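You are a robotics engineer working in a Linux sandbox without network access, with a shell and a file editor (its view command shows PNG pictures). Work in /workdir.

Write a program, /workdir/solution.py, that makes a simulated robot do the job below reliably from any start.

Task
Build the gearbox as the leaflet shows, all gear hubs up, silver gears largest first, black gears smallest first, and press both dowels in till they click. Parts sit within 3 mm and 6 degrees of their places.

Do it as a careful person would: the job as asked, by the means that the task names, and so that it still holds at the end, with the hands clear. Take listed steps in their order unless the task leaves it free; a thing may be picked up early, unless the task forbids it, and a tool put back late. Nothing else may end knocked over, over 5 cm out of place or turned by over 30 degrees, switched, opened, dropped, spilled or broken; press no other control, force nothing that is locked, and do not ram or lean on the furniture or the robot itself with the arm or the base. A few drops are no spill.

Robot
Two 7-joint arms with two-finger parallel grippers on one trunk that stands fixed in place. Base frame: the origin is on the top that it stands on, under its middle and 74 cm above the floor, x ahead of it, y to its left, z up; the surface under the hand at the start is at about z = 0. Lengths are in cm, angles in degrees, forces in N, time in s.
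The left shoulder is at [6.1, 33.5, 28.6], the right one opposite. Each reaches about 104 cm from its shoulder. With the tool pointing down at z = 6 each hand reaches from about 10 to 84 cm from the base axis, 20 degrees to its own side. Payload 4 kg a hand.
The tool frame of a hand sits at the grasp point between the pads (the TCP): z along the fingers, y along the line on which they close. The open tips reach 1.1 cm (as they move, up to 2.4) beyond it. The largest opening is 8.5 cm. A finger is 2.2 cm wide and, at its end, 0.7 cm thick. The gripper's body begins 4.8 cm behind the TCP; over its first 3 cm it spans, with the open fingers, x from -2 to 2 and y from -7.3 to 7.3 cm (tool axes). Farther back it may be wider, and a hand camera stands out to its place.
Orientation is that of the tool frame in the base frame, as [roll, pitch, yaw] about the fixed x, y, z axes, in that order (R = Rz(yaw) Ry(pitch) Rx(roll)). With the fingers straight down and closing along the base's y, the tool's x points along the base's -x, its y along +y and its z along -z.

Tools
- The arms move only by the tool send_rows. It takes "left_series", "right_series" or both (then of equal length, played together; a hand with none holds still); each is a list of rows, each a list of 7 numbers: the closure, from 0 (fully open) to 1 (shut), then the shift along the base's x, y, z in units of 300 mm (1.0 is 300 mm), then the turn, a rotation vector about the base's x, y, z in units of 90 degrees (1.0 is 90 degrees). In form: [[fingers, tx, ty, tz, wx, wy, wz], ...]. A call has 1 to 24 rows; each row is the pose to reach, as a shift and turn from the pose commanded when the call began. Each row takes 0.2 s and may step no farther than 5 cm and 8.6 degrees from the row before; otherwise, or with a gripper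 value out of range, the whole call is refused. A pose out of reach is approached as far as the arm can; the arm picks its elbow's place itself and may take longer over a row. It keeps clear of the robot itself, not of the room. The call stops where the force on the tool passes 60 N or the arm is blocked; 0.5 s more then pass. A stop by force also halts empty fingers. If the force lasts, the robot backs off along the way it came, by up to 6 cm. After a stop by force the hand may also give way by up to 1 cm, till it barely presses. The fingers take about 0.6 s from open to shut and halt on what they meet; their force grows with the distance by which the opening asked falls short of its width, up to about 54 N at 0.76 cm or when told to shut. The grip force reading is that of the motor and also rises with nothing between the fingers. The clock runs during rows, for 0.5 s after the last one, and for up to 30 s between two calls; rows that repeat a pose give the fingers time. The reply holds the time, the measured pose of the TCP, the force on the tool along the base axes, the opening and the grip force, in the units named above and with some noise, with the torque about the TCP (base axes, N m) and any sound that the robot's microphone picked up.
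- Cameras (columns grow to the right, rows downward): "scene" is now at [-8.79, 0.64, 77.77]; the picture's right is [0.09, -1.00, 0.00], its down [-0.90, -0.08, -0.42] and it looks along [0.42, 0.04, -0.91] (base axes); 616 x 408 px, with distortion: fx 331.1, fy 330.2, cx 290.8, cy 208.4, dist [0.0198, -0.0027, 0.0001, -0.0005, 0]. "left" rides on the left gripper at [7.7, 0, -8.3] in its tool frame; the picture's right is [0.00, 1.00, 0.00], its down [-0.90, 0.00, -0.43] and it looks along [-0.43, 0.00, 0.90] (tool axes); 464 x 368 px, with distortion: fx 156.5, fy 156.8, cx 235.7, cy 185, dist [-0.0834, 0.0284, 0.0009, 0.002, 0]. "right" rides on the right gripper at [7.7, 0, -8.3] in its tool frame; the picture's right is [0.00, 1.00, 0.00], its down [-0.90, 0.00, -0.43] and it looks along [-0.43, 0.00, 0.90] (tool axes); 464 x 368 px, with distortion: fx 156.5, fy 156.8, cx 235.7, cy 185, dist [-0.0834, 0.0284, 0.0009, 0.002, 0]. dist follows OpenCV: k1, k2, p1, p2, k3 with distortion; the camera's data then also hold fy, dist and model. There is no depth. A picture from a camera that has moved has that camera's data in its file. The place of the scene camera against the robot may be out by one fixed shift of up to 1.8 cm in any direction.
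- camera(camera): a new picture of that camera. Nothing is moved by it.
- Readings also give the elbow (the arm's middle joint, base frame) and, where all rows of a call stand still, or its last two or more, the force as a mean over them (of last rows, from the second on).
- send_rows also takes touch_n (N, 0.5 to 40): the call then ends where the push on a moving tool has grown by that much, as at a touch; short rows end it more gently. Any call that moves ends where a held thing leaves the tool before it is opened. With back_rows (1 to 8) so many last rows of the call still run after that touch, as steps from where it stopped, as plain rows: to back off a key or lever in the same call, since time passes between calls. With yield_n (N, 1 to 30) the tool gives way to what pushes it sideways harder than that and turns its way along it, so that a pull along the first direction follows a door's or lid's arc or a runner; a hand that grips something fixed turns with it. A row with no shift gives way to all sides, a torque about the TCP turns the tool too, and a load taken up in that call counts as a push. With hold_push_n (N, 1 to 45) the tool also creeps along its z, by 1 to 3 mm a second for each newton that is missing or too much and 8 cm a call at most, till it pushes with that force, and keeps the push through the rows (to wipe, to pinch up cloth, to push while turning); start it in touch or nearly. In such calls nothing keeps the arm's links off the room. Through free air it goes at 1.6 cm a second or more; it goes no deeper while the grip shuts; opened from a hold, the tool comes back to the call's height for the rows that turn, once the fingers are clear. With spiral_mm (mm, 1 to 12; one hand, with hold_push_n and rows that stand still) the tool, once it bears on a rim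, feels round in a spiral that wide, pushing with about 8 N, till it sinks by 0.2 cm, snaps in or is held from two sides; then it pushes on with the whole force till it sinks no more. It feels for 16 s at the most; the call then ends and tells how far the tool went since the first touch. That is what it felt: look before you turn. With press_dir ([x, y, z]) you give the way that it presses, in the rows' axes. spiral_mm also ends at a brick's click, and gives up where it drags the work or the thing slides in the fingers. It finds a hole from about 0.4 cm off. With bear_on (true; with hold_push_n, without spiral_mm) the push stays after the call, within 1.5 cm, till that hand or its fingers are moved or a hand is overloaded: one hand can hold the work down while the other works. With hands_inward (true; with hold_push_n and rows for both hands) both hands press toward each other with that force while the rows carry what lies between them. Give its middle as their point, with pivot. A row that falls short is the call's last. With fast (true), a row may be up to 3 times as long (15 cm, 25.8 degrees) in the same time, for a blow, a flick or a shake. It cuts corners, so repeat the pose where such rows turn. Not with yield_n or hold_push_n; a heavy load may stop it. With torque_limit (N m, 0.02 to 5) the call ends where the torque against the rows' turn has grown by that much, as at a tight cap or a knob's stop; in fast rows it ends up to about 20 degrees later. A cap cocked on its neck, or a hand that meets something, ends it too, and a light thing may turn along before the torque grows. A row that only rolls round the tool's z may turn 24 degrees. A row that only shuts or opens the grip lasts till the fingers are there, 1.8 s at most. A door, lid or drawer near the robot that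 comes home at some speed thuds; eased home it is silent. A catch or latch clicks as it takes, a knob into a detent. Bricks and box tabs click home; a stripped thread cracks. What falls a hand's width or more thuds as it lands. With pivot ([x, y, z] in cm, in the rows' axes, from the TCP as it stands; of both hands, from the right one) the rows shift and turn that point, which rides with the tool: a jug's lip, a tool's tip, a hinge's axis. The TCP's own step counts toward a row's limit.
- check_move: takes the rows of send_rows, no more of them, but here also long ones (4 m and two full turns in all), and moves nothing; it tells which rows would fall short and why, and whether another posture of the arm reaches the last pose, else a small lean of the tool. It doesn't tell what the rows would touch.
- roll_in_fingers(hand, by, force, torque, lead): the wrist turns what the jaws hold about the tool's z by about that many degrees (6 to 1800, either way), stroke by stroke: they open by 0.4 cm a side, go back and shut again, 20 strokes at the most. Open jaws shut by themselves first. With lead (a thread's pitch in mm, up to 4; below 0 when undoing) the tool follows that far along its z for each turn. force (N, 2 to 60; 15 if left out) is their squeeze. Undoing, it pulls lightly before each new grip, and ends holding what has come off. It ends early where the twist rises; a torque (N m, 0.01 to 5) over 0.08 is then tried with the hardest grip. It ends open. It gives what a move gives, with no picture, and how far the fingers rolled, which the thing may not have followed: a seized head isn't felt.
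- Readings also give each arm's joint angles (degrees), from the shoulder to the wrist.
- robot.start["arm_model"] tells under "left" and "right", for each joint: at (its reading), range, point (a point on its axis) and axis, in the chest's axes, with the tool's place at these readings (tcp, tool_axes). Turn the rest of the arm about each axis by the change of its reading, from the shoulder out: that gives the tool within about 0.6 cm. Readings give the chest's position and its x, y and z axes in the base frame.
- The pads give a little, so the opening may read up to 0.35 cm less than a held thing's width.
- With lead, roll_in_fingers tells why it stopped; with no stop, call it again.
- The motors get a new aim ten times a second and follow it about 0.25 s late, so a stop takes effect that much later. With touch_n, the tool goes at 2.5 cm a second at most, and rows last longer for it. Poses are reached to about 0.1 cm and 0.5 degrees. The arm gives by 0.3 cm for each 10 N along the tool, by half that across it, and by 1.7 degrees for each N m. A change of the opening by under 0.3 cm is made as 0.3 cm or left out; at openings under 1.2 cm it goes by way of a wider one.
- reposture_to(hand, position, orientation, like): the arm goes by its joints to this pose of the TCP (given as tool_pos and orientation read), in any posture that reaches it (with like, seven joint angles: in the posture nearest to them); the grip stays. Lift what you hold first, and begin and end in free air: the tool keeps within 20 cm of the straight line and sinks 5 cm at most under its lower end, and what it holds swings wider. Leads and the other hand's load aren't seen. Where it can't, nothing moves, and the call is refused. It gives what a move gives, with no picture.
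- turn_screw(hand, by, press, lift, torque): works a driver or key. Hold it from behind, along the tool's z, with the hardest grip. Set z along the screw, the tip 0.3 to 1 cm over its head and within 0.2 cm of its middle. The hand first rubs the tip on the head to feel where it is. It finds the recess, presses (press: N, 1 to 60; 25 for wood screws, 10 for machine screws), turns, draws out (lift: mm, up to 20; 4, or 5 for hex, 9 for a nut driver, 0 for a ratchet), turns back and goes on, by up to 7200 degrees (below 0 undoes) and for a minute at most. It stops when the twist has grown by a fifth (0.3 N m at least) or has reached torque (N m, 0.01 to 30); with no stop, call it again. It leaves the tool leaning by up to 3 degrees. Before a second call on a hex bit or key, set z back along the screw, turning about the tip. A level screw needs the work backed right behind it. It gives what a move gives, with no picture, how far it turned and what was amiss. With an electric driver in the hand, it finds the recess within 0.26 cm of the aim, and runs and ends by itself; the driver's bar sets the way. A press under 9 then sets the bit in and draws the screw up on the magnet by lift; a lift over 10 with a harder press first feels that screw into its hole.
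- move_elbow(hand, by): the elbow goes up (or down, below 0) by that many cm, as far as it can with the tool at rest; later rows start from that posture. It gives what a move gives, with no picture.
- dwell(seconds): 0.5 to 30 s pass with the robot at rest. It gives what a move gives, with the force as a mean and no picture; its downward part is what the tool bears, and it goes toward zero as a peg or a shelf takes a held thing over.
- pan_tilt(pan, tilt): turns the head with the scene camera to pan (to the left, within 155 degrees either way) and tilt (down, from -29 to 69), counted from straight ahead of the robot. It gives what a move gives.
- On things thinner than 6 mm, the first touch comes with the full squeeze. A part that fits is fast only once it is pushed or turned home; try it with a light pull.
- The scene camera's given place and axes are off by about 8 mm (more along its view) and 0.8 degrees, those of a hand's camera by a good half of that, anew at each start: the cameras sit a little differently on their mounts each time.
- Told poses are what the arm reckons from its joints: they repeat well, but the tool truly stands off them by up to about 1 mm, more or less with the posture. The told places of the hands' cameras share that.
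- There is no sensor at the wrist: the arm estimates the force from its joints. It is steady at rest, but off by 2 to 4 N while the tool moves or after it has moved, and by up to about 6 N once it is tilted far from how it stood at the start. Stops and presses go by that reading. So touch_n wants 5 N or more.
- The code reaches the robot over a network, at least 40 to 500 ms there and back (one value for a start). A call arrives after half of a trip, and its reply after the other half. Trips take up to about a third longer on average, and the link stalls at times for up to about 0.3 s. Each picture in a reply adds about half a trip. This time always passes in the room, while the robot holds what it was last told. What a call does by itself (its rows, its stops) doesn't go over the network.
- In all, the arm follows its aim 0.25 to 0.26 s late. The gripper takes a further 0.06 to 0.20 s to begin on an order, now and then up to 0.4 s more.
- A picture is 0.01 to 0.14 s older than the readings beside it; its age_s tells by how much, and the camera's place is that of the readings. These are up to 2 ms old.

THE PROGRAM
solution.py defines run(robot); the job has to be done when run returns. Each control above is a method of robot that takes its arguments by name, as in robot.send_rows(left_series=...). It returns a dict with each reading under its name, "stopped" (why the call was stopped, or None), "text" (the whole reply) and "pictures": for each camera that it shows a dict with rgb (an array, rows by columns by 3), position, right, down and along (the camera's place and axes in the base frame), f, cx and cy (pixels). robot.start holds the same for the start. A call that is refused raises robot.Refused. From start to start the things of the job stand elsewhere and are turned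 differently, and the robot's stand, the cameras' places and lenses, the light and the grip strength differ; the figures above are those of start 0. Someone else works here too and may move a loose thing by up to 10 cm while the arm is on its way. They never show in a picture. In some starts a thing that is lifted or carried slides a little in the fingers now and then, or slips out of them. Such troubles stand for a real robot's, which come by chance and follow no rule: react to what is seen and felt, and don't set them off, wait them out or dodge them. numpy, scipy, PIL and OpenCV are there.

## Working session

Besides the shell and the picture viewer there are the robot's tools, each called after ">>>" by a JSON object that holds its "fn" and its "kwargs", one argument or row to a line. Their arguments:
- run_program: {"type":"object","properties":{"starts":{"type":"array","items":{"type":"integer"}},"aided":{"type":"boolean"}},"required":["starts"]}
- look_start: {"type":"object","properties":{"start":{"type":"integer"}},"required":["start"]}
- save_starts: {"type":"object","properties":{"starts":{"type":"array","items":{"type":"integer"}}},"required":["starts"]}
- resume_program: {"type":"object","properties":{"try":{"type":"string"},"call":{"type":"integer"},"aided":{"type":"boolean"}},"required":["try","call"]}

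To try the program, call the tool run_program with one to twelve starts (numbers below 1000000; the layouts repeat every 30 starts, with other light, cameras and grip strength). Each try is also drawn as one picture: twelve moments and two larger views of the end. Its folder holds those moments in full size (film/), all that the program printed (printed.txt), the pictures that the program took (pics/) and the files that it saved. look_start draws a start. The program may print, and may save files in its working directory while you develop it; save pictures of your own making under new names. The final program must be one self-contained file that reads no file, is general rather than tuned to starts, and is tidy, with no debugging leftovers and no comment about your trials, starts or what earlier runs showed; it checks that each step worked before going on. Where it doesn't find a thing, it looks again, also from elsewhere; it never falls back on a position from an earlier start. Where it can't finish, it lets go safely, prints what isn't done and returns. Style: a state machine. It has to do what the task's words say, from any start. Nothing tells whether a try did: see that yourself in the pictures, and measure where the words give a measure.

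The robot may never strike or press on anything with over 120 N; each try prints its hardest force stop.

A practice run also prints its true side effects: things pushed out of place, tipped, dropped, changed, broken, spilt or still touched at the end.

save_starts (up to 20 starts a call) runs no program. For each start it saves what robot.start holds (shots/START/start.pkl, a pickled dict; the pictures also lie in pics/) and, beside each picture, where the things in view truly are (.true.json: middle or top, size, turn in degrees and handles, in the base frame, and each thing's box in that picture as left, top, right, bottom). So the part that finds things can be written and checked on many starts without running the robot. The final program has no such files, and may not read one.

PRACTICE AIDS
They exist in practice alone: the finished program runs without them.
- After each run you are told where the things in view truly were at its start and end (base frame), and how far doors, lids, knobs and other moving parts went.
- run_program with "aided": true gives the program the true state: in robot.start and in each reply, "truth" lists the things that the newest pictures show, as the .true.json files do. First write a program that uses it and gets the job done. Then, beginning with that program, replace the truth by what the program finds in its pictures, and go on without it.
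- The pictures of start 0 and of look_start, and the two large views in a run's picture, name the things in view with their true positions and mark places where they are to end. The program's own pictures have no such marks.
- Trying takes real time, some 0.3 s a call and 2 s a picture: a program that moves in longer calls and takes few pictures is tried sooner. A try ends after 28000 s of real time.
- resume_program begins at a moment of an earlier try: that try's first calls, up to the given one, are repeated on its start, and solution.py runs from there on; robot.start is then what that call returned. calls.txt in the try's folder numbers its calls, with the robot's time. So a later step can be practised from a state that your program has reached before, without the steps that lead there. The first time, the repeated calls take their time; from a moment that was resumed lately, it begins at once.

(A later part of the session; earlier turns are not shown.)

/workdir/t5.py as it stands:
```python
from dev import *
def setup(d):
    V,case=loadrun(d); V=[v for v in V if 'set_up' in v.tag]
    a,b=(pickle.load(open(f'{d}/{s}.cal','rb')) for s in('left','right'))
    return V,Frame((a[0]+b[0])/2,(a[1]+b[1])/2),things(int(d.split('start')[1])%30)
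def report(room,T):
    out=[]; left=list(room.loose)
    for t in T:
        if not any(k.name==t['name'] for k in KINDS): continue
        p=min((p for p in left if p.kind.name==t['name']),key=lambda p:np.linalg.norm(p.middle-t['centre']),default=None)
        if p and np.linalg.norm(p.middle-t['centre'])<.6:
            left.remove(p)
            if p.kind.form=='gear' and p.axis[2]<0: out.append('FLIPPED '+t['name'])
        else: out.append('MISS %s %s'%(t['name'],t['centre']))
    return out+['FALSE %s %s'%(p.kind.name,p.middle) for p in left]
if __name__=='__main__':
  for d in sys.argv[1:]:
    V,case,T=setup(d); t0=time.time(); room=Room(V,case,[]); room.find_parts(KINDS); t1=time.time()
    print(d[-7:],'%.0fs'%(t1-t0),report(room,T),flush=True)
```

```bash
cd /workdir && cat src/c_view.py src/d_arm.py
```

```text
# ---------------------------------------------------------------- pictures

MAT = np.array([0.27, 0.37, 0.29])      # the green mat's colour; every picture is balanced on it
GLINT = 0.5                             # what is brighter than this is a highlight, and has no edges of its own
MOUNT = np.array([7.7, 0, -8.3])        # about where a hand's camera rides, in the tool's axes


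class View:
    """A hand camera's picture, with what is needed to look up points of the room in it."""

    def __init__(self, picture, pose, gap, correction):
        left, _, right = np.linalg.svd(np.array([picture["right"], picture["down"], picture["along"]], float).T)
        self.told = placed(MOUNT, pose), left @ right
        self.focal = np.array([picture["f"], picture["fy"]], float)
        self.middle = np.array([picture["cx"], picture["cy"]], float)
        self.dist = picture["dist"]
        self.pose, self.gap = pose, gap
        rgb = cv2.GaussianBlur(np.asarray(picture["rgb"], np.float32) / 255, (0, 0), 0.6)
        self.grey = rgb.mean(2)
        green = (np.log(rgb + 0.03) @ (-1, 2, -1) > 0.27) & (self.grey > 0.12)
        mat = np.median(rgb[green], 0) if green.sum() > 500 else MAT
        self.colour = (rgb * MAT / mat).astype(np.float32)
        tone = np.log((self.colour + 0.03) / (MAT + 0.03)).astype(np.float32)
        shade = tone.mean(2) - cv2.blur(cv2.morphologyEx(tone.mean(2), cv2.MORPH_CLOSE, np.ones((21, 21))), (5, 5))
        hue = np.linalg.norm(tone[..., 1:2] - tone[..., ::2], axis=-1) / 0.36
        self.oddness = np.maximum(hue, -1.5 * shade - 0.25)
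        dulled = self.colour / np.maximum(self.colour.mean(2, keepdims=True) / GLINT, 1)
        self.features = np.dstack([dulled + 2 * (dulled - dulled.mean(2, keepdims=True)), 0.8 * np.minimum(hue, 0.9)])
        self.correct(correction)

    def correct(self, correction):
        """Moves the camera on its mount by a shift and a turn in its own axes."""
        position, axes = self.told
        self.position, self.axes = position + axes @ correction[:3], axes @ turn(correction[3:])

    def project(self, points):
        local = (np.asarray(points, float) - self.position) @ self.axes
        depth = np.maximum(local[..., 2], 1e-3)
        x, y = np.clip(local[..., 0] / depth, -3, 3), np.clip(local[..., 1] / depth, -3, 3)
        k1, k2, p1, p2, k3 = self.dist
        r2 = x * x + y * y
        radial = 1 + r2 * (k1 + r2 * (k2 + r2 * k3))
        bent = np.stack([x * radial + 2 * p1 * x * y + p2 * (r2 + 2 * x * x),
                         y * radial + 2 * p2 * x * y + p1 * (r2 + 2 * y * y)], -1)
        return bent * self.focal + self.middle

    def sample(self, image, pixels):
        flat = np.asarray(pixels, np.float32).reshape(-1, 2)
        padded = np.resize(flat, (-(-len(flat) // 256), 256, 2))
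        values = cv2.remap(image, padded, None, cv2.INTER_LINEAR, borderMode=cv2.BORDER_REPLICATE)
        return values.reshape(-1, *image.shape[2:])[:len(flat)].reshape(pixels.shape[:-1] + image.shape[2:])

    def in_picture(self, pixels):
        rows, columns = self.grey.shape
        return ((pixels > 3) & (pixels < (columns - 4, rows - 4))).all(-1)

    def beside_hand(self, points):
        """Which points show in the part of the picture that the gripper never covers."""
        pixels = self.project(points)
        x, y = np.moveaxis((pixels - self.middle) / self.focal, -1, 0)
        return self.in_picture(pixels) & (y < 0.1 + 0.45 * np.maximum(np.abs(x) - 0.45 - self.gap / 25, 0))

    def behind_hand(self, points):
        """Which points the gripper hides, or are out of the picture."""
        position, axes = self.pose
        start, eye = (points - position) @ axes, (self.position - position) @ axes
        hidden = ~self.in_picture(self.project(points))
        for corners, half_width in hand_prisms(self.gap):
            sides = np.roll(corners, -1, 0) - corners
            normals = unit(np.c_[np.zeros(len(sides)), sides[:, 1], -sides[:, 0]])
            limits = (normals[:, 1:] * corners).sum(1)
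            normals, limits = np.r_[normals, [[1, 0, 0], [-1, 0, 0]]], np.r_[limits, half_width, half_width] + 0.12
            room, rate = limits - start @ normals.T, (eye - start) @ normals.T
            crossing = room / np.where(np.abs(rate) < 1e-9, 1e-9, rate)
            enters, leaves = np.where(rate < 0, crossing, 0).max(-1), np.where(rate >= 0, crossing, 1).min(-1)
            hidden |= np.maximum(enters, 0) < np.minimum(leaves, 1)
        return hidden

    def cm_per_pixel(self, point):
        return float((point - self.position) @ self.axes[:, 2]) / self.focal[0]


def find_case(view):
    """The case's frame, from the bright rim and the dark rings of its seats, and how well they match."""
    scale, reach = 4, 22
    ground = lattice(np.arange(-5, 75, 1 / scale), np.arange(-50, 50, 1 / scale), [RIM_Z]).reshape(80 * scale, -1, 3)
    image = np.log(view.sample(view.grey, view.project(ground)) + 0.05)
    ridges = np.clip(image - cv2.GaussianBlur(image, (0, 0), 2.5), -0.25, 0.25) * view.beside_hand(ground)

    def cell(points, yaw):
        turned = np.array(points) @ rot_z(yaw)[:2, :2].T
        return np.round((turned[..., ::-1] + reach) * scale * 16).astype(np.int32)

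    best = (-1.0, None)
    for yaw in np.arange(-60, 60, 1.5):
        drawing = np.zeros((2 * reach * scale,) * 2, np.uint8)
        cv2.polylines(drawing, [cell(RIM, yaw)], True, 255, 1, cv2.LINE_AA, 4)
        for middle, darker, brighter in MARKS:
            radius = brighter + 0.3 if brighter > darker else (brighter + darker) / 2
            cv2.circle(drawing, cell(middle[:2], yaw).tolist(), round(radius * scale * 16), 255, 1, cv2.LINE_AA, 4)
        drawing = cv2.GaussianBlur(drawing.astype(np.float32), (0, 0), 0.8)
        drawing -= cv2.GaussianBlur(drawing, (0, 0), 2.5)
        match = cv2.matchTemplate(ridges.astype(np.float32), drawing / drawing.clip(0).sum(), cv2.TM_CCORR)
        _, score, _, (column, row) = cv2.minMaxLoc(match)
        if score > best[0]:
            best = score, Frame(at_height(ground[row, column] + reach, 0), yaw)
    return best


def mark_contrast(view, mark, middles):
    """How clearly the picture shows this mark of the case at each of the middles."""
    _, darker, brighter = mark
    step = 0.8 * view.cm_per_pixel(middles[0])
    rings = np.stack([circle(r) for r in (darker - step, darker + step, brighter + step, max(brighter - step, 0))])
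    grey = view.sample(view.grey, view.project(middles[:, None, None] + rings))
    rise = np.concatenate([grey[:, 0] - grey[:, 1], grey[:, 2] - grey[:, 3]], 1)
    return (rise / np.sqrt(np.abs(rise) + 0.02)).mean(1)


def sight_marks(view, case, reach=1.2):
    """Pairs of a mark's place on the case and its pixel, for the marks that the picture shows clearly."""
    marks = [mark for mark in MARKS if view.beside_hand(case.to_base(mark[0] + circle(mark[1]))).all()]
    shifts = lattice(*[np.arange(-reach, reach + 0.01, 0.1)] * 2, [0])
    total = sum(mark_contrast(view, mark, case.to_base(mark[0]) + shifts) for mark in marks)
    sights = []
    for mark in marks:
        middle = case.to_base(mark[0]) + shifts[np.argmax(total)]
        for step in (0.06, 0.012):
            middles = middle + lattice(*[np.arange(-6, 7) * step] * 2, [0])
            contrast = mark_contrast(view, mark, middles)
            middle = middles[np.argmax(contrast)]
        if contrast.max() > 0.1:
            sights.append((mark[0], view.project(middle)))
    return sights


def calibrate(views, case, correction):
    """Fits the case's frame and the camera's true seat on its mount; also gives the typical miss in pixels."""
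    sights = [(view, *map(np.array, zip(*found))) for view in views if len(found := sight_marks(view, case)) > 3]
    if len(sights) < 3:
        return case, correction, math.inf

    def misses(x):
        for view in views:
            view.correct(x[3:])
        frame = Frame(at_height(x, 0), x[2])
        return np.concatenate([view.project(frame.to_base(places)) - pixels for view, places, pixels in sights]).ravel()

    x = least_squares(lambda x: np.r_[misses(x) / 0.4, x[3:] / 0.5], np.r_[case.origin[:2], case.yaw, correction],
                      loss="soft_l1").x
    return Frame(at_height(x, 0), x[2]), x[3:], float(np.median(np.abs(misses(x))))


def pattern_match(view, part, lines, is_edge, width):
    """How well a pattern (..., line, point, 3) lies on the picture: the colour changes across edges, and only there."""
    pixels = view.project(lines)
    along = unit(np.gradient(pixels, axis=-2))
    step = width * np.stack([along[..., 1], -along[..., 0]], -1)
    change = (view.sample(view.features, pixels + step) - view.sample(view.features, pixels - step)).mean(-2)
    strength = np.linalg.norm(change[..., :4 if part.is_lying_shaft else 3], axis=-1)
    strength = np.nan_to_num(strength / (strength + 0.25), nan=0.25)
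    clutter = np.maximum(strength[..., ~is_edge] - 0.12, 0).sum(-1) / max((~is_edge).sum(), 4)
    return strength[..., is_edge].mean(-1) - 1.2 * clutter


def fit(part, views, freedoms, hidden=None):
    """The part shifted and turned till its edges lie on those in the pictures, and how well they then match.

    Each freedom is a shift and a turn (six numbers): the most by which the part may be off in that way.
    """
    freedoms, score = np.array(freedoms, float), 0.0
    pixel = min(view.cm_per_pixel(part.middle) for view in views)
    lever = math.hypot(part.kind.length / 2, part.kind.radius)
    spans = np.linalg.norm(freedoms.reshape(-1, 2, 3), axis=2) @ (1, math.radians(lever)) / pixel
    most = {1: 40, 2: 14, 3: 6}.get(len(freedoms), 2)
    while True:
        counts = np.clip(np.ceil(spans), 3 if most > 2 else 2, most)
        moves = lattice(*[np.arange(-n, n + 1) / n for n in counts]) @ freedoms
        rotations, total, count = turn(moves[:, 3:]), 0, 0
        for view in views:
            lines, is_edge = part.pattern(view.position)
            showing = ~(view.behind_hand(lines) | (hidden is not None and hidden(lines, view.position))).any(1)
            lines, is_edge = lines[showing], is_edge[showing]
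            if is_edge.any():
                turned = (lines - part.middle).reshape(-1, 3) @ rotations.transpose(0, 2, 1)
                moved = (turned + part.middle + moves[:, None, :3]).reshape(len(moves), *lines.shape)
                width = max(1.0, 0.7 * (spans / counts).max())
                total += is_edge.sum() * pattern_match(view, part, moved, is_edge, width)
                count += is_edge.sum()
        if count < 5:
            return part, 0.0
        best = np.argmax(total)
        part, score = part.moved(moves[best, :3], rotations[best]), float(total[best] / count)
        if (spans / counts).max() < 0.2:
            return part, score
        shrink = np.minimum(1.3 / counts, 0.6)
        freedoms, spans = freedoms * shrink[:, None], spans * shrink


def slide(direction, by):
    return np.r_[np.array(direction) * by, 0, 0, 0]


def swivel(axis, by):
    return np.r_[0, 0, 0, np.array(axis) * by]


def on_table(by):
    return [slide((1, 0, 0), by), slide((0, 1, 0), by)]


def out_of_place(part, view):
    """Whether the holding hand's picture shows the part clearly off the place where it should be."""
    closing = view.pose[1][:, 1]
    aside = np.cross(closing, unit(part.middle - view.position))
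    swinging = part.kind.form == "shaft"
    near = fit(part, [view], [slide(aside, 0.2)] + [swivel(closing, 1)] * swinging)[1]
    far = fit(part, [view], [slide(aside, 1.2)] + [swivel(closing, 12)] * swinging)[1]
    return far > near + 0.03


def collar_showing(part, view):
    """How clearly something stands out from a shaft's outline where its collar should be; this tells its ends apart."""
    (_, bottom), (radius, top) = part.kind.discs[:2]
    heights = np.array([bottom - 0.6, (bottom + top) / 2, top + 0.6])[:, None] + np.linspace(-0.3, 0.3, 7)
    aside = part.across(view.position - part.middle)[1] * (radius + 0.8) / 2
    points = np.stack([part.at(heights[..., None]) + side * aside for side in (-1, 1)], 1)
    below, on, above = view.sample(view.features, view.project(points))
    contrast = np.minimum(np.linalg.norm(on - below, axis=-1), np.linalg.norm(on - above, axis=-1))
    return float((np.minimum(contrast, 0.4) * ~view.behind_hand(points).any(0)).mean(0).max())


def gauge(part, view):
    """A held shaft's true place, from the holding hand's picture while its foot touches the table."""
    closing = view.pose[1][:, 1]
    along = np.cross(UP, closing)
    return fit(part.moved(-UP * part.foot[2]), [view], [slide(along, 1.5), swivel(closing, 14)])[0]
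# ---------------------------------------------------------------- arms

# Points of a hand, and how far each has to stay from the upright bases of the arms.
KEEP_OFF = [((0, 0, 0), 9.0), ((0, 0, -9), 14.0), ((7, 0, -13), 14.0), ((0, 0, -30), 18.0)]
LONGEST_ROW = (4.5, 8.4)    # its shift and its turn


class Mishap(Exception):
    """A step did not go as planned."""


class Dropped(Mishap):
    """The part has left the fingers."""


class Arm:
    """One arm with its gripper and camera. A pose is a pair of the grasp point and the tool's axes."""

    def __init__(self, robot, side):
        self.robot, self.side = robot, side
        self.sign = 1 if side == "left" else -1
        self.shoulder = np.array([6.1, 33.4 * self.sign, 28.6])
        self.correction = np.zeros(6)
        self.other = self.case = None
        self.closure = 0.0
        self.loaded = False
        self.read(robot.start)
        self.aim = self.pose

    def read(self, reply):
        def value(name):
            return reply[f"{self.side}_{name}"]
        self.position = np.array(value("tool_pos"), float)
        self.axes = Rotation.from_euler("xyz", value("orientation"), degrees=True).as_matrix()
        self.pose = self.position, self.axes
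        self.force = np.array(value("ft_force"), float)
        self.gap = value("finger_gap")
        self.angles = value("joint angles")
        self.text = reply.get("text") or ""

    def look(self):
        return View(self.robot.camera(camera=self.side)["pictures"][self.side], self.pose, self.gap, self.correction)

    def joints(self, pose):
        """The joint angles for a pose with the elbow on top, or None where it is out of reach."""
        upper, fore = 42.1, 31.4
        wrist = pose[0] - 30.95 * pose[1][:, 2] - self.shoulder
        bend = (wrist @ wrist - upper ** 2 - fore ** 2) / (2 * upper * fore)
        if abs(bend) > 1:
            return None
        elbow = math.acos(bend)
        lift = (math.atan2(math.hypot(wrist[0], wrist[1]), wrist[2])
                - math.atan2(fore * math.sin(elbow), upper + fore * bend))
        hand = (rot_z(heading(wrist)) @ rot_y(math.degrees(lift + elbow))).T @ pose[1] @ rot_z(180)
        return np.array([-self.sign * heading(wrist), math.degrees(lift), 0, math.degrees(elbow),
                         self.sign * heading(hand[:, 2]), math.degrees(math.acos(np.clip(hand[2, 2], -1, 1))),
                         self.sign * heading((-hand[2, 0], hand[2, 1]))])

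    def strain(self, pose):
        """How near a pose is to the joints' ends or to a shoulder: 0 at ease, 1 or more out of bounds."""
        angles = self.joints(pose)
        if angles is None:
            return math.inf
        nearness = max(room / apart(placed(np.array(point), pose), arm.shoulder)
                       for point, room in KEEP_OFF for arm in (self, self.other))
        return max(abs(angles[0]) / 150, abs(angles[3] - 84) / 57, abs(angles[4]) / 130, abs(angles[5] - 64) / 46,
                   abs(angles[6]) / 145, nearness)

    def effort(self, *poses):
        """A cost for the most strained of the poses."""
        strain = max(map(self.strain, poses))
        return math.inf if strain >= 1 else 45 * max(strain - 0.78, 0) ** 2 + 0.5 * strain

    def trespass(self, point):
        """A cost for working on the other arm's side of the table."""
        return 0.05 * max(-self.sign * point[1], 0)

    def follow(self, path, hold=1, **options):
        """Goes through the poses; True where a touch or a search ended the move."""
        path = list(path) + [path[-1]] * hold
        while path:
            (position, axes), rows, last, rest = self.aim, [], np.zeros(6), list(path)
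            while rest and len(rows) < 24 and np.linalg.norm(last[3:]) < 150:
                row = np.r_[rest[0][0] - position, Rotation.from_matrix(rest[0][1] @ axes.T).as_rotvec(degrees=True)]
                steps = math.ceil(max(np.linalg.norm((row - last).reshape(2, 3), axis=1) / LONGEST_ROW))
                if steps > 1:
                    row = last + (row - last) / steps
                else:
                    rest.pop(0)
                rows.append([self.closure, *map(float, row[:3] / 30), *map(float, row[3:] / 90)])
                last = row
            self.aim = position + last[:3], turn(last[3:]) @ axes
            reply = self.robot.send_rows(**{f"{self.side}_series": rows}, **options)
            if self.take_in(reply, feeling=bool(options)):
                return True
            if not reply["stopped"]:
                path = rest
        return False

    def take_in(self, reply, feeling):
        """Reads the reply to a move and raises what went wrong in it; True where it has ended the move."""
        self.read(reply)
        stopped, short = reply["stopped"], "out of reach" in self.text
        if short or stopped and "row's line" not in self.text:
            self.other.read(reply)
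            self.aim, self.other.aim = self.pose, self.other.pose
        if self.loaded and (self.gap < 0.5 or "left the tool" in self.text):
            self.loaded = False
            raise Dropped("it slipped out of the fingers")
        if "left the tool" in self.text:
            return False    # empty fingers have come off something that they had wedged on
        if short or stopped and (not feeling or "its limit" in stopped):
            raise Mishap(f"the {self.side} arm stopped short: {stopped or 'out of reach'}")
        return bool(stopped)

    def go(self, pose, hold=1):
        self.follow([pose], hold)

    def shift(self, by, hold=1):
        self.go((self.aim[0] + by, self.aim[1]), hold)

    def rise_to(self, z):
        self.shift(UP * max(z - self.aim[0][2], 0))

    def settle(self, path):
        """Goes through poses to rest at the last one, in free air; a miss there means that the aim was misjudged."""
        self.follow(path, hold=3)
        if np.linalg.norm(self.position - self.aim[0]) > 0.17:
            self.aim = self.position, self.aim[1]
            self.follow(path[-1:], hold=3)

    def feel(self, goal, touch):
        """Goes straight to a position; True where a touch of that force ended the move."""
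        start, axes = self.aim
        if not self.follow([(goal, axes)], hold=2, touch_n=touch):
            return False
        way = unit(goal - start)
        self.aim = start + way * ((self.position - start) @ way), axes
        return True

    def feel_down(self, z, touch):
        return self.feel(at_height(self.aim[0], z), touch)

    def feel_round(self):
        """Searches in a spiral till what it holds sinks in."""
        self.follow([self.aim], hold=3, hold_push_n=10, spiral_mm=5, press_dir=[0, 0, -1])
        self.aim = self.pose

    def grip(self, gap):
        """Sets the opening; 0 is the hardest grip."""
        self.loaded = False
        self.closure = float(np.clip(1 - gap / WIDEST, 0, 1))
        self.go(self.aim, hold=2)

    def polar(self, pose):
        """A pose as its bearing and distance from the shoulder, its height, and the hand's twist, lean and roll."""
        position, axes = pose
        bearing, yaw = heading(position - self.shoulder), heading((axes[1, 1], -axes[0, 1]))
        roll = math.degrees(math.asin(axes[2, 1]))
        along = rot_x(-roll) @ rot_z(-yaw) @ axes[:, 2]
        return np.array([bearing, apart(position, self.shoulder), position[2], wrap(yaw - bearing + 180),
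                         heading((-along[2], along[0])), roll])

    def arc(self, start, end, bulge=0.0, haste=0.0, fineness=1):
        """Poses from one to another that swing round the shoulder, so that the wrist never winds up.

        The way bulges outward by so much, and with haste the hand takes on its new lean earlier.
        """
        a, b = self.polar(start), self.polar(end)
        d = b - a
        length = np.linalg.norm([math.radians(d[0]) * max(a[1], b[1]), abs(d[1]) + 2 * abs(bulge), d[2]])
        rows = math.ceil(max(1, length / 3.5, math.hypot(d[0] + d[3], d[4], d[5]) / 7.5))
        shares = np.linspace(0, 1, fineness * rows + 1)
        steps = a + np.outer(shares, d) + np.outer(np.sin(np.pi * shares), (0, bulge, 0, 0, haste * d[4], 0))
        return [(at_height(self.shoulder + rot_z(bearing)[:, 0] * distance, z), facing(twist + bearing - 180, *tilt))
                for bearing, distance, z, twist, *tilt in steps]

    def reposture(self, pose):
        """Goes to a pose by the joints and puts the elbow on top."""
        orientation = Rotation.from_matrix(pose[1]).as_euler("xyz", degrees=True)
        self.read(self.robot.reposture_to(hand=self.side, position=pose[0].tolist(), orientation=orientation.tolist(),
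                                          like=self.joints(pose).tolist()))
        self.aim = self.pose

    def raise_elbow(self):
        if abs(self.angles[2]) > 35:
            self.read(self.robot.move_elbow(hand=self.side, by=20))

    def station(self, x, y, z, yaw, lean=0):
        """A pose given for the left arm, mirrored for the right one."""
        return np.array([x, y * self.sign, z], float), facing(yaw * self.sign, lean)
```

```bash
cd /workdir && (nohup python t5.py runs/047_start205 runs/047_start206 runs/047_start208 runs/049_start229 runs/049_start226 runs/049_start228 > t5.out 2>&1 &) ; sed -n 1,330p src/e_room.py
```

```text
# ---------------------------------------------------------------- the table

CELL, CORNER = 0.2, np.array([-12.0, -80.0])
GRID = lattice(CORNER[0] + CELL * np.arange(480), CORNER[1] + CELL * np.arange(800), [0]).reshape(480, 800, 3)
TALL = 27.0
# Brightness, red over green and green over blue (as logarithms, balanced on the mat), and how much these vary.
TINTS = {"silver": ((-0.7, 0.0, 0.07), (0.45, 0.06, 0.08)), "black": ((-1.65, -0.03, 0.05), (0.55, 0.07, 0.12)),
         "brass": ((-1.1, 0.25, 0.75), (0.4, 0.12, 0.2)), "orange": ((-0.95, 0.45, 0.24), (0.35, 0.16, 0.15))}
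# The side of an upright shaft mirrors the table, which shifts its tint by so much.
MIRRORING = {"silver": (-0.7, 0.05, 0.19), "black": (-0.45, -0.05, 0.05), "brass": (-0.75, -0.05, 0.28)}


def cells(points):
    index = np.round((points[..., :2] - CORNER) / CELL).astype(int)
    return np.clip(index[..., 0], 0, GRID.shape[0] - 1), np.clip(index[..., 1], 0, GRID.shape[1] - 1)


def footprint(frame, outline):
    corners = frame.to_base([(x, y, 0) for x, y, *_ in outline])
    drawn = np.round((corners[:, :2] - CORNER)[:, ::-1] / CELL * 16).astype(np.int32)
    return cv2.fillPoly(np.zeros(GRID.shape[:2], np.uint8), [drawn], 1, shift=4)


def disc(radius):
    reach = np.arange(-round(radius / CELL), round(radius / CELL) + 1) * CELL
    return (np.hypot(*np.meshgrid(reach, reach)) < radius + CELL / 2).astype(np.uint8)


def rectangle(length, width):
    return [(x * length / 2, y * width / 2) for x, y in ((-1, -1), (1, -1), (1, 1), (-1, 1))]


def section(views, z):
    """For each cell at this height, the least unlikeness to the mat that any picture shows."""
    least = np.full(GRID.shape[:2], 9, np.float32)
    for view in views:
        near = np.linalg.norm(GRID + UP * z - view.position, axis=-1) < 48
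        points = GRID[near] + UP * z
        values = view.sample(view.oddness, view.project(points))
        least[near] = np.minimum(least[near], np.where(view.beside_hand(points), values, 9))
    return least


def find_rack(views):
    """The wooden rack's frame, or None."""
    solid = cv2.resize((section(views, RACK_SIZE[2]) > 0.4).astype(np.float32), None, fx=0.5, fy=0.5,
                       interpolation=cv2.INTER_AREA)
    around = lattice(*[np.arange(-32, 33) * 2 * CELL] * 2, [0]).reshape(65, 65, 3)
    best = (0.6, None)
    for yaw in range(0, 180, 2):
        outside = (np.abs(around @ rot_z(yaw))[..., :2] - np.array(RACK_SIZE[:2]) / 2).max(-1)
        inner, outer = (-1.2 < outside) & (outside < 0), (0 < outside) & (outside < 1.2)
        match = cv2.matchTemplate(solid, (inner / inner.sum() - outer / outer.sum()).astype(np.float32), cv2.TM_CCORR)
        _, score, _, (column, row) = cv2.minMaxLoc(match)
        if score > best[0]:
            best = score, Frame(GRID[2 * (row + 32), 2 * (column + 32)] + (CELL / 2, CELL / 2, 0), yaw)
    return best[1]


def face_points(part, eye):
    """Points on the part at which the eye sees its own colour."""
    kind = part.kind
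    if kind.form == "shaft" or kind.form == "dowel" and abs(part.axis[2]) < 0.8:
        return np.array([part.at(height) for height in np.linspace(0.2, 0.95, 12) * kind.length])
    radii = (0.48,) if kind.is_rod else (0.95, max(kind.radius - 0.5, 1.1))
    height = kind.discs[0][1] * ((eye - part.middle) @ part.axis > 0)
    face = np.concatenate([circle(radius, height) for radius in radii])
    return part.foot + face @ np.array([*part.across(UP), part.axis])


def tone(part, view, shifts=np.zeros(3)):
    """The logarithm of the colour that a picture shows at the part's place, or at each of some shifted places."""
    points = face_points(part, view.position - shifts.reshape(-1, 3).mean(0)) + shifts[..., None, :]
    return np.log(np.median(view.sample(view.colour, view.project(points)), -2) + 0.02)


def off_tone(part, tones):
    """How far tones are from that of the part's kind; 0 where they may well be that."""
    due, spread = TINTS[part.kind.colour]
    off = tones @ np.array([(1 / 3, 1, 0), (1 / 3, -1, 1), (1 / 3, 0, -1)]) - due
    if part.kind.form == "shaft":
        off -= np.array(MIRRORING[part.kind.colour]) * part.axis[2] ** 2
    return np.linalg.norm(np.maximum(np.abs(off) - spread, 0) / (0.6, 0.15, 0.15), axis=-1)


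def off_colour(part, views):
    return float(off_tone(part, np.median([tone(part, view) for view in views], 0)))


def mat_showing(part, views, around=np.zeros((1, 3))):
    """The share of the part's place, or of the places around it, at which some picture shows the bare mat."""
    points = face_points(part, part.middle + 50 * UP)[:, None] + around
    return float(np.any([(view.sample(view.oddness, view.project(points)) < 0.27) & ~view.behind_hand(points)
                         for view in views], 0).mean())


def freedoms_of(part, by, propped=False):
    """The ways in which a part at rest may be off its guessed place; one that is propped up may also be aslant."""
    on_end, angle = abs(part.axis[2]) > 0.97, 40 / part.kind.length + 2
    if propped:
        return on_table(by / 2) + [slide(UP, 0.4)] + [swivel(axis, min(angle, 15)) for axis in part.across(UP)]
    return on_table(by) + ([] if on_end else [swivel(UP, angle)])


def nearest_views(views, part, floor, count):
    """The nearest of the pictures that show all of a part, and of those first the ones with nothing in front of it."""
    points = np.array([part.at(share * part.kind.length) for share in (0.1, 0.5, 0.9)])
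    showing = [view for view in views if view.beside_hand(points).all()]
    return sorted(showing, key=lambda view: np.linalg.norm(view.position - part.middle)
                  + 15 * floor.hides(points, view.position).sum())[:count]


def attitudes(kind, aslant):
    """The axes that a part can have when it rests level, or when it leans on something."""
    step = min(math.degrees(0.4 / max(kind.length / 2, kind.radius)), 15) * (1 + aslant)
    tilts = np.arange(step, 180 - step / 2, step) if aslant else [0, 180] + [90 - kind.lying_slope] * kind.is_rod
    axes = [(rot_z(yaw) @ rot_y(tilt))[:, 2] for tilt in tilts
            for yaw in np.linspace(0, 360, 1 + round(360 / step * math.sin(math.radians(tilt))), endpoint=False)]
    return [axis for axis in axes if not kind.is_even or axis @ (0, 1e-3, 1) >= 0]


def oddity(part):
    """A cost for an attitude in which a part is seldom found."""
    return (0.15 if part.kind.form == "dowel" else 0.06 * (part.kind.length > 8)) * part.axis[2] ** 2


class Room:
    """What stands where on the table, as a survey has shown it and as the work has changed it since."""

    def __init__(self, views, case, fitted):
        self.views, self.case, self.fitted = views, case, fitted
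        self.rack, self.inside = find_rack(views), cv2.dilate(footprint(case, RIM), disc(0.6)) > 0
        low, middle, self.high = ((section(views, z) > 0.27).astype(np.uint8) for z in (1.0, 1.9, 8.0))
        self.solid = low | middle
        self.built = self.fixed = self.known_heights()
        self.loose = []

    def known_heights(self):
        """The heights of the case, the rack and the robot's own stand."""
        case, rim = self.case, footprint(self.case, RIM)
        seats, bosses = list(PLACES.values())[:3], list(PLACES.values())[3:]
        crank, bore = (footprint(case, circle(radius) + (*CRANK, 0)) for radius in (2.85, 1.1))
        layers = [(footprint(case, PLATE), PLATE_Z), (rim, FLOOR_Z), (crank - bore, CRANK_Z),
                  (cv2.morphologyEx(rim, cv2.MORPH_GRADIENT, disc(0.25)), RIM_Z),
                  (rim & (np.abs(case.to_local(GRID)[..., 1] - 7.2) < 0.3), RIM_Z)]
        rounds = (BOLTS, 0.68, 1.4), (LUGS, 0.68, RIM_Z), (seats, 1.75, SEAT_Z), (bosses, 1.04, BOSS_Z)
        layers += [(footprint(case, circle(radius) + (*middle, 0)), z) for places, radius, z in rounds
                   for middle in places]
        layers += [(footprint(Frame(np.array([6.0, y, 0]), 0), circle(4.8)), TALL) for y in (-33, 33)]
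        layers.append((footprint(Frame(np.array([-3.0, 0, 0]), 0), rectangle(14, 7)), TALL))
        if self.rack:
            layers.append((footprint(self.rack, rectangle(*RACK_SIZE[:2])), RACK_SIZE[2]))
        heights = np.max([mask * z for mask, z in layers], 0).astype(np.float32)
        for hole in self.holes():
            heights[footprint(Frame(hole, 0), circle(0.9)) > 0] = hole[2]
        return heights

    def holes(self):
        """The bottoms of the rack's holes."""
        return [self.rack.to_base((x, 0, 0.7)) for x in (-8, -3, 3, 8) if self.rack]

    def unexplained(self, margin=0.4):
        """The cells that are not mat, case, rack or a known part: of bulky things, of tall ones near them, and all."""
        known = self.heights(floor=self.built).bare
        rest = self.solid & ~cv2.dilate(((known > 0) & (known < TALL)).astype(np.uint8), disc(margin))
        bulky = cv2.morphologyEx(rest, cv2.MORPH_OPEN, np.ones((25, 25), np.uint8))
        tall = cv2.morphologyEx(rest & self.high, cv2.MORPH_OPEN, disc(1.2)) & cv2.dilate(bulky, disc(7))
        rest = cv2.morphologyEx(rest, cv2.MORPH_OPEN, np.ones((2, 2), np.uint8))
        return cv2.dilate(bulky, disc(0.4)), cv2.dilate(tall, disc(1.0)), rest

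    def map_bulk(self):
        """Adds the bulky things to the fixed heights; beyond the case, the leaflet leans back and the rest is tall."""
        behind_arms = (GRID[..., 0] < 14) & (np.abs(GRID[..., 1]) > 15)
        bulky, local = np.any(self.unexplained()[:2], 0) & ~behind_arms, self.case.to_local(GRID)
        beyond = bulky & (local[..., 0] > 10) & (np.abs(local[..., 1]) < 58)
        leaflet = beyond & beyond[GRID[:, 0, 0] < self.case.origin[0] + 30].any(0) & (np.abs(local[..., 1] - 4) < 32)
        heights = np.where(beyond, TALL, 4.0 * bulky)
        heights[leaflet] = np.minimum(1.8 * CELL * np.cumsum(leaflet, 0), TALL)[leaflet]
        self.fixed = np.maximum(heights, self.built).astype(np.float32)

    def pare_bulk(self):
        """Takes back some of the margin around the bulky things."""
        self.fixed = np.maximum(cv2.erode(self.fixed, disc(0.4)), self.built)

    def ring_guesses(self, kinds):
        """For each round thing on the mat, the ways in which a kind could be lying there and how ill its size fits."""
        bulky, _, rest = self.unexplained()
        rest = cv2.morphologyEx(rest & ~bulky, cv2.MORPH_CLOSE, disc(0.2))
        for outline in cv2.findContours(rest, cv2.RETR_EXTERNAL, cv2.CHAIN_APPROX_SIMPLE)[0]:
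            cv2.fillPoly(rest, [outline], 1)
        while True:
            _, radius, _, (column, row) = cv2.minMaxLoc(cv2.distanceTransform(rest, cv2.DIST_L2, 0) * CELL)
            if radius < 1.15:
                return
            cv2.circle(rest, (column, row), round((radius + 0.35) / CELL), 0, -1)
            yield [(standing(kind, GRID[row, column]), 0.3 * max(abs(radius - 0.1 - kind.radius) - 0.1, 0))
                   for kind in kinds if abs(kind.radius - radius) < 0.8]

    def rod_guesses(self, kinds):
        """The same for the other small things on the mat, and for the rack's holes."""
        bulky, tall, rest = self.unexplained()
        count, labels = cv2.connectedComponents(cv2.morphologyEx(rest & ~bulky & ~tall, cv2.MORPH_CLOSE, disc(0.2)))
        for points in (GRID[labels == label] for label in range(1, count)):
            if len(points) * CELL ** 2 < 0.4:
                continue
            along = np.linalg.svd(points - points.mean(0), full_matrices=False)[2][0]
            reach = (points - points.mean(0)) @ along
            middle, length = points.mean(0) + along * (reach.min() + reach.max()) / 2, np.ptp(reach)
            turns = {"shaft": (0, 180), "dowel": (0, 30, 60, 90, 120, 150)}
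            upright = [standing(kind, middle) for kind in kinds if length < 3.2]
            yield ([(lying(kind, middle, heading(along) + by), 0.02 * abs(kind.length - length))
                    for kind in kinds if abs(kind.length - length) < 2.2 for by in turns[kind.form]]
                   + [(part, min(oddity(part), 0.06)) for part in upright])
        for hole in self.holes():
            yield [(standing(kind, hole), 0.0) for kind in kinds if kind.form == "shaft"]

    def judge(self, guess, floor, propped=False):
        """The guess fitted to the pictures, and how badly it matches them."""
        views = nearest_views(self.views, guess, floor, 5)
        if not views:
            return guess, math.inf
        part, score = fit(guess, views[:3], freedoms_of(guess, 0.8, propped), floor.hides)
        if propped:
            part, score = fit(part, views[:4], freedoms_of(part, 0.8, propped), floor.hides)
        views = nearest_views(self.views, part, floor, 5) or views
        score *= min(sum(not floor.hides(part.middle, view.position) for view in views) / 2.3, 1)
        if part.is_lying_shaft:
            score += 0.6 * np.mean([collar_showing(part, view) for view in views[:3]]) - 0.1
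        bare = mat_showing(part, views)
        if part.kind.form == "shaft" and part.is_flat and bare < 0.1:
            score += 0.2 * mat_showing(part, views, around=circle(1.7, 0, 8)) ** 2
        return part, 0.22 * off_colour(part, views[:3]) + 0.4 * bare + 0.6 * floor.sunk(part) - score

    def assign(self, kinds, guessing, distrusted):
        """Decides which of the things seen is which part."""
        things, floor = [], self.heights(floor=self.built)
        for guesses in guessing({replace(kind, place="") for kind in kinds}):
            best = {}
            for guess, misfit in guesses:
                part, cost = self.judge(guess, floor)
                cost += any(part.is_like(other, within=1.0) for other in distrusted)
                if cost + misfit < best.get(part.kind.name, (None, 0.0))[1]:
                    best[part.kind.name] = part, cost + misfit
            things += [best] * bool(best)
        likeliest = [min(thing.values(), key=lambda option: option[1]) for thing in things]
        things = [thing for thing, (part, cost) in zip(things, likeliest) if not any(
            less < cost and apart(part.middle, rival.middle) < rival.kind.radius + 0.3 for rival, less in likeliest)]
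        costs = np.array([[thing.get(kind.name, (None, 0.0))[1] for thing in things] + [0.0] for kind in kinds])
        self.loose += [replace(things[j][kinds[i].name][0], kind=kinds[i])
                       for i, j in zip(*linear_sum_assignment(costs)) if costs[i, j] < -0.2]

    def find_parts(self, kinds, distrusted=()):
        for rods, guessing in ((False, self.ring_guesses), (True, self.rod_guesses)):
            if group := [kind for kind in kinds if kind.is_rod == rods]:
                self.assign(group, guessing, distrusted)
        self.map_bulk()

    def doubts(self, kind, floor):
        """For each cell, how unlikely it is to hide a part that does not show as a thing by itself."""
        bulky, tall, rest = self.unexplained(margin=0.2)
        odd = cv2.morphologyEx(rest & ~bulky & ~tall, cv2.MORPH_OPEN, np.ones((2, 2), np.uint8))
        places = [(cv2.dilate(odd, disc(max(kind.length / 3, kind.radius))), 0.0), (tall & ~bulky, 0.1),
                  (self.built == np.float32(PLATE_Z), 0.0), ((floor.bare > 0) & (floor.bare < 3) & ~self.inside, 0.15)]
        doubts = np.min([np.where(mask, doubt, math.inf) for mask, doubt in places], 0)
        out_of_reach = (np.abs(GRID[..., :2] - (30, 0)) > (36, 64)).any(-1)
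        doubts[out_of_reach | (cv2.erode(self.solid, disc(0.2)) == 0)] = math.inf
        return doubts

    def scan(self, kind, aslant, floor, doubts):
        """The part laid in every way on whatever is at the likely cells, with how ill it matches the pictures there."""
        every = 1 if kind.form == "dowel" and not aslant else 2
        spots = GRID[::every, ::every][doubts[::every, ::every] < math.inf]
        patches = np.floor(spots / 7) @ (100, 1, 0)
        for here in (spots[patches == patch] for patch in np.unique(patches)):
            views = [view for view in self.views if view.beside_hand(here.mean(0) + UP * 2)]
            views = sorted(views, key=lambda view: np.linalg.norm(view.position - here.mean(0)))[:10]
            for axis in attitudes(kind, aslant):
                shape = Part(kind, -axis * kind.length / 2, axis)
                skin = shape.skin(0.6) * (0.8, 0.8, 1)
                under = cells(here[:, None] + skin)
                middles = here + UP * (floor.bare[under] - skin[:, 2]).max(1, keepdims=True)
                middles = middles[(self.solid[under].mean(1) > 0.6) & (middles[:, 2] + skin[:, 2].min() < 3)
                                  & (np.ptp(floor.bare[under], axis=1) >= 0.3 * aslant)]
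                total, count = np.zeros((2, len(middles)))
                for view in views:
                    showing = (count < 3) & view.beside_hand(middles) & ~floor.hides(middles - UP * 0.3, view.position)
                    if showing.any():
                        lines, is_edge = shape.pattern(view.position - middles[showing].mean(0))
                        lines = lines[:, 1::2] + middles[showing, None, None]
                        total[showing] += (pattern_match(view, shape, lines, is_edge, 0.5 + every / 2)
                                           - 0.22 * off_tone(shape, tone(shape, view, middles[showing])))
                        count += showing
                costs = doubts[cells(middles)] + oddity(shape) - total / (count + 0.3)
                yield from ((costs[i], shape.moved(middles[i])) for i in np.argsort(costs)[:8])

    def suspects(self, kind):
        """Where a part may be that rests on or against something else."""
        floor = self.heights(floor=self.built)
        doubts = self.doubts(kind, floor)
        for aslant in (False, True):
            guesses, judged = [], []
            for _, guess in sorted(self.scan(kind, aslant, floor, doubts), key=cost_of):
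                if len(guesses) < 20 and all(np.linalg.norm(guess.middle - other.middle) > 0.6 for other in guesses):
                    guesses.append(guess)
                    part, cost = self.judge(guess, floor, floor.props(guess))
                    judged.append((cost + doubts[cells(guess.middle)] + oddity(guess), part))
            judged.sort(key=cost_of)
            distinct = [part for i, (cost, part) in enumerate(judged)
                        if cost < -0.15 and all(apart(part.middle, better.middle) > 1.5 for _, better in judged[:i])]
            yield from distinct[:3]

    def examine(self, guess, views):
        """A suspected part fitted to new, close pictures, and how badly it matches them."""
        self.views = self.views + views
        floor = self.heights(floor=self.built)
        ways = [guess] + [guess.flipped()] * (guess.kind.form == "gear" or guess.is_lying_shaft)
        judged = [(*self.judge(floor.settled(way), floor), 0.0) for way in ways]
        judged += [(*self.judge(way, floor, propped=True), 0.04 if floor.props(guess) else 0.15) for way in ways]
        return min(judged, key=lambda option: option[1] + option[2])[:2]

    def add(self, part):
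        self.loose.append(part)
        self.map_bulk()

    def part(self, kind):
        return next((part for part in self.loose if part.kind == kind), None)

    def in_case(self, part):
        return bool(self.inside[cells(part.middle)] and part.middle[2] > FLOOR_Z)
```

```bash
cd /workdir && sed -n 330,520p src/e_room.py; cat t5.out
```

```text
    def pair_off(self, kinds):
        """Of two like parts, gives each the place to which it has the better way."""
        twins = [part for part in self.loose if part.kind in kinds and part.kind.name == kinds[0].name]
        if len(twins) == 2:
            ways = [[exposure(self.case, part.middle, self.seat(other.kind).foot) for other in twins] for part in twins]
            if ways[0][1] + ways[1][0] < ways[0][0] + ways[1][1] - 0.5:
                twins[0].kind, twins[1].kind = twins[1].kind, twins[0].kind

    def uppermost(self, part):
        """The part itself, or the one that lies on it."""
        return next((other for other in self.loose if apart(other.middle, part.middle) < part.kind.radius + 0.3
                     and other.middle[2] > part.middle[2] + 0.7 and other.skin()[:, 2].min() > 0.5), part)

    def confirm(self, part, view):
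        """The part's exact place in a close picture, or None where it is not there."""
        floor = self.heights(without=[part.kind], floor=self.built)
        if self.in_case(part) or floor.hides(part.middle, view.position) or view.behind_hand(part.middle):
            return part
        near, far = (fit(part, [view], freedoms_of(part, by), floor.hides) for by in (0.35, 1.0))
        seen, score = far if far[1] > near[1] + 0.04 else near
        if score - 0.1 * off_colour(seen, [view]) - 0.1 * mat_showing(seen, [view]) > 0.15:
            return seen

    def free_spots(self, arm):
        """Places on the table with room around them, and of those the ones that the arm reaches with ease."""
        places, spots = lattice(range(14, 50, 2), range(-48, 49, 2), [0]), []
        room = self.heights().room(0.1)[cells(places)]
        stretch = np.abs(np.linalg.norm((places - arm.shoulder)[:, :2], axis=1) - 38)
        for i in np.argsort(0.15 * np.maximum(stretch - 10, 0) + 0.01 * stretch - np.minimum(room, 7)):
            if len(spots) < (18 if room[i] > 4.2 else 8) and all(apart(places[i], spot) > 5 for spot in spots):
                spots.append(places[i])
        return spots

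    def seat(self, kind, case=None):
        """The part in its place in the case."""
        return Part(kind, (case or self.case).to_base((*PLACES[kind.place], kind.seated)), UP)

    def heights(self, without=(), also=np.zeros((0, 3)), floor=None):
        """The heights of all things but the kinds named, and of some more points."""
        heights = (self.fixed if floor is None else floor).copy()
        np.maximum.at(heights, cells(also), also[:, 2])
        for part in self.loose + [self.seat(kind) for kind in self.fitted]:
            if part.kind not in without:
                skin = part.skin(0.18)
                np.maximum.at(heights, cells(skin), skin[:, 2])
        return Heights(heights)


class Salvage:
    """The search for a part that has fallen into the case, by what has changed since pictures of the empty case."""

    def __init__(self, room, earlier):
        self.room, self.floor = room, room.heights(floor=room.built)
        middle, corners = room.case.to_base((0, 4, SEAT_Z)), room.case.to_base([(*corner, SEAT_Z) for corner in PLATE])
        self.views = []
        for view, old in ((view, old) for view in room.views for old in earlier if view is not old):
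            same = np.linalg.norm(view.position - old.position) < 0.3 and np.abs(view.axes - old.axes).max() < 0.01
            if same and view.beside_hand(middle) and apart(view.position, middle) < 24:
                warp = cv2.getPerspectiveTransform(*(np.float32(each.project(corners)) for each in (old, view)))
                self.views.append(self.reduced(view, cv2.warpPerspective(old.colour, warp, view.grey.shape[::-1])))

    def reduced(self, view, before):
        """A picture with its colours taken relative to those before, and the fitted parts blanked out."""
        view, blank = copy(view), np.zeros(view.grey.shape, np.uint8)
        change = 0.45 * np.log((view.colour + 0.05) / (before + 0.05))
        view.features = change + 2 * (change - change.mean(2, keepdims=True))
        for kind in self.room.fitted:
            pixels = np.round(view.project(self.room.seat(kind).skin(0.08))).astype(int)
            blank[tuple(pixels[view.in_picture(pixels)].T[::-1])] = 1
        view.features[cv2.dilate(blank, np.ones((3, 3))) > 0] = np.nan
        return view

    def shows(self, view, points):
        return view.beside_hand(points) & ~self.floor.hides(points, view.position)

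    @staticmethod
    def sameness(view, points):
        """The share of the points (..., point, 3) at which a picture has not changed."""
        change = np.linalg.norm(view.sample(view.features, view.project(points)), axis=-1)
        return np.nan_to_num(1 - np.minimum(change / 0.15, 1), nan=0.2).mean(-1)

    def costs(self, shape, middles, views, showing, width):
        """How ill a part matches the pictures at each of the middles; its shape is given about the origin."""
        skin = shape.skin(0.6)
        gaps = middles[:, 2:] + skin[:, 2] - self.floor.bare[cells(middles[:, None] + skin)]
        sunk = (gaps < -0.4).mean(1)
        resting, (total, count) = (sunk < 0.15) & (gaps.min(1) < 0.4), np.zeros((2, len(middles)))
        for view, shown in zip(views, showing & resting):
            if shown.any():
                at, eye = middles[shown], view.position - middles[shown].mean(0)
                lines, is_edge = shape.pattern(eye)
                total[shown] += (0.22 * off_tone(shape, tone(shape, view, at))
                                 + 0.4 * self.sameness(view, face_points(shape, eye) + at[:, None])
                                 - pattern_match(view, shape, lines[:, ::2] + at[:, None, None], is_edge, width))
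                count += shown
        return np.where(resting, 0.6 * sunk + total / (count + 0.3), math.inf)

    def cost(self, part, views):
        showing = np.array([self.shows(view, part.middle[None]) for view in views])
        return self.costs(part.moved(-part.middle), part.middle[None], views, showing, 1.0)[0]

    def ranked(self, kind, middles, views):
        """The best ways in which a kind could rest at about one of the middles, each with its cost."""
        patches, options, guesses = np.floor(middles / 6) @ (100, 1, 0), [], []
        for here in (middles[patches == patch] for patch in np.unique(patches)):
            showing = np.array([self.shows(view, here) for view in views])
            for axis in attitudes(kind, False) + attitudes(kind, True):
                shape = Part(kind, -axis * kind.length / 2, axis)
                costs = self.costs(shape, here, views, showing, 1.5)
                options += [(costs[i], shape.moved(here[i])) for i in np.argsort(costs)[:4] if costs[i] < 0]
        for _, guess in sorted(options, key=cost_of):
            if len(guesses) < 16 and all(np.linalg.norm(guess.middle - other.middle) > 0.6
                                         or guess.axis @ other.axis < 0.8 for other in guesses):
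                guesses.append(guess)
        for by in (0.8, 0.5):
            guesses = [fit(guess, nearest_views(views, guess, self.floor, 5) or views,
                           freedoms_of(guess, by, propped=True), self.floor.hides)[0] for guess in guesses]
        return sorted(((self.cost(guess, views), guess) for guess in guesses), key=cost_of)

    def suspects(self, kind):
        """Where in the case a part may be."""
        spots = GRID[::2, ::2][self.room.inside[::2, ::2]]
        middles = np.concatenate([spots + UP * z for z in np.arange(FLOOR_Z + 0.5, 13, 0.4)])
        seen = np.zeros(len(middles), bool)
        for view in self.views:
            showing = self.shows(view, middles)
            keep = ~showing | (self.sameness(view, middles[:, None] + circle(0.6 * kind.radius, 0, 6)) < 0.4)
            middles, seen = middles[keep], (seen | showing)[keep]
        ranked = self.ranked(kind, middles[seen], self.views)
        return [part for i, (cost, part) in enumerate(ranked)
                if cost < -0.25 and all(apart(part.middle, better.middle) > 2 for _, better in ranked[:i])][:2]

    def examine(self, guess, views):
        """A suspected part fitted to close pictures as well, and how badly it matches what has changed."""
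        views = [self.reduced(view, 3.0) for view in views] + self.views
        ranked = self.ranked(guess.kind, guess.middle + lattice(*[np.arange(-4, 5) * 0.4] * 3), views)
        return (ranked[0][1], self.cost(ranked[0][1], self.views)) if ranked and self.views else (guess, 0.0)


class Heights:
    """How high things stand at each place, and so whether a hand is clear of them."""
    MARGINS = (0.2, 0.4, 0.8, 1.6)

    def __init__(self, heights):
        self.bare = heights
        self.grown = [cv2.dilate(heights, disc(margin)) for margin in self.MARGINS]

    def gaps(self, points, level):
        """How far each point could go straight down and still keep that level's margin."""
        below = self.grown[level][cells(points)]
        return points[..., 2] - below - (below > 0) * self.MARGINS[level] * 0.4

    def headroom(self, points, level=0):
        return float(self.gaps(points, level).min())

    def room(self, z):
        """For each cell, how far it is from anything that reaches this height."""
        return cv2.distanceTransform((self.bare < z).astype(np.uint8), cv2.DIST_L2, 5) * CELL

    def hides(self, points, eye):
        """Which points something stands in front of."""
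        ray = points[..., None, :] + unit(eye - points)[..., None, :] * np.arange(0.6, 9, 0.4)[:, None]
        return (self.bare[cells(ray)] > ray[..., 2]).any(-1)

    def props(self, part):
        """Whether a part is aslant, or what it rests on is uneven."""
        skin = part.skin(0.4)
        under = self.bare[cells(skin)]
        return 0.15 < abs(part.axis[2]) < 0.99 or np.ptp(np.where(under < skin[:, 2].max(), under, under.min())) > 0.3

    def settled(self, part):
        """The part resting level on whatever is under it."""
        skin = at_rest(part).skin(0.4)
        under = self.bare[cells(skin[skin[:, 2] < 0.1])]
        return at_rest(part).moved(UP * under[under <= max(under.min(), part.middle[2] - 0.1)].max())

    def sunk(self, part):
        """The share of a part that would be inside other things."""
        skin = part.skin(0.4)
        return float((self.bare[cells(skin)] > skin[:, 2] + 0.3).mean())

    def tightness(self, points):
        """0 with ample room, more the closer the points come to anything, and infinite where they touch."""
        crowded = [(self.gaps(points, level) < 0).sum() for level in range(4)]
        return math.inf if crowded[0] else float(np.sqrt(crowded[1:]) @ (0.6, 0.2, 0.05))


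tart205 20s ['MISS hollow dowel [12.6, -20.5, 1.6]']
tart206 15s ['MISS short kick spindle [37.8, -9.8, 4.6]']
tart208 19s ['MISS hollow dowel [33.0, -22.2, 1.4]']
tart229 18s ['MISS short kick spindle [60.6, -30.7, 3.8]']
tart226 20s []
tart228 17s []
```

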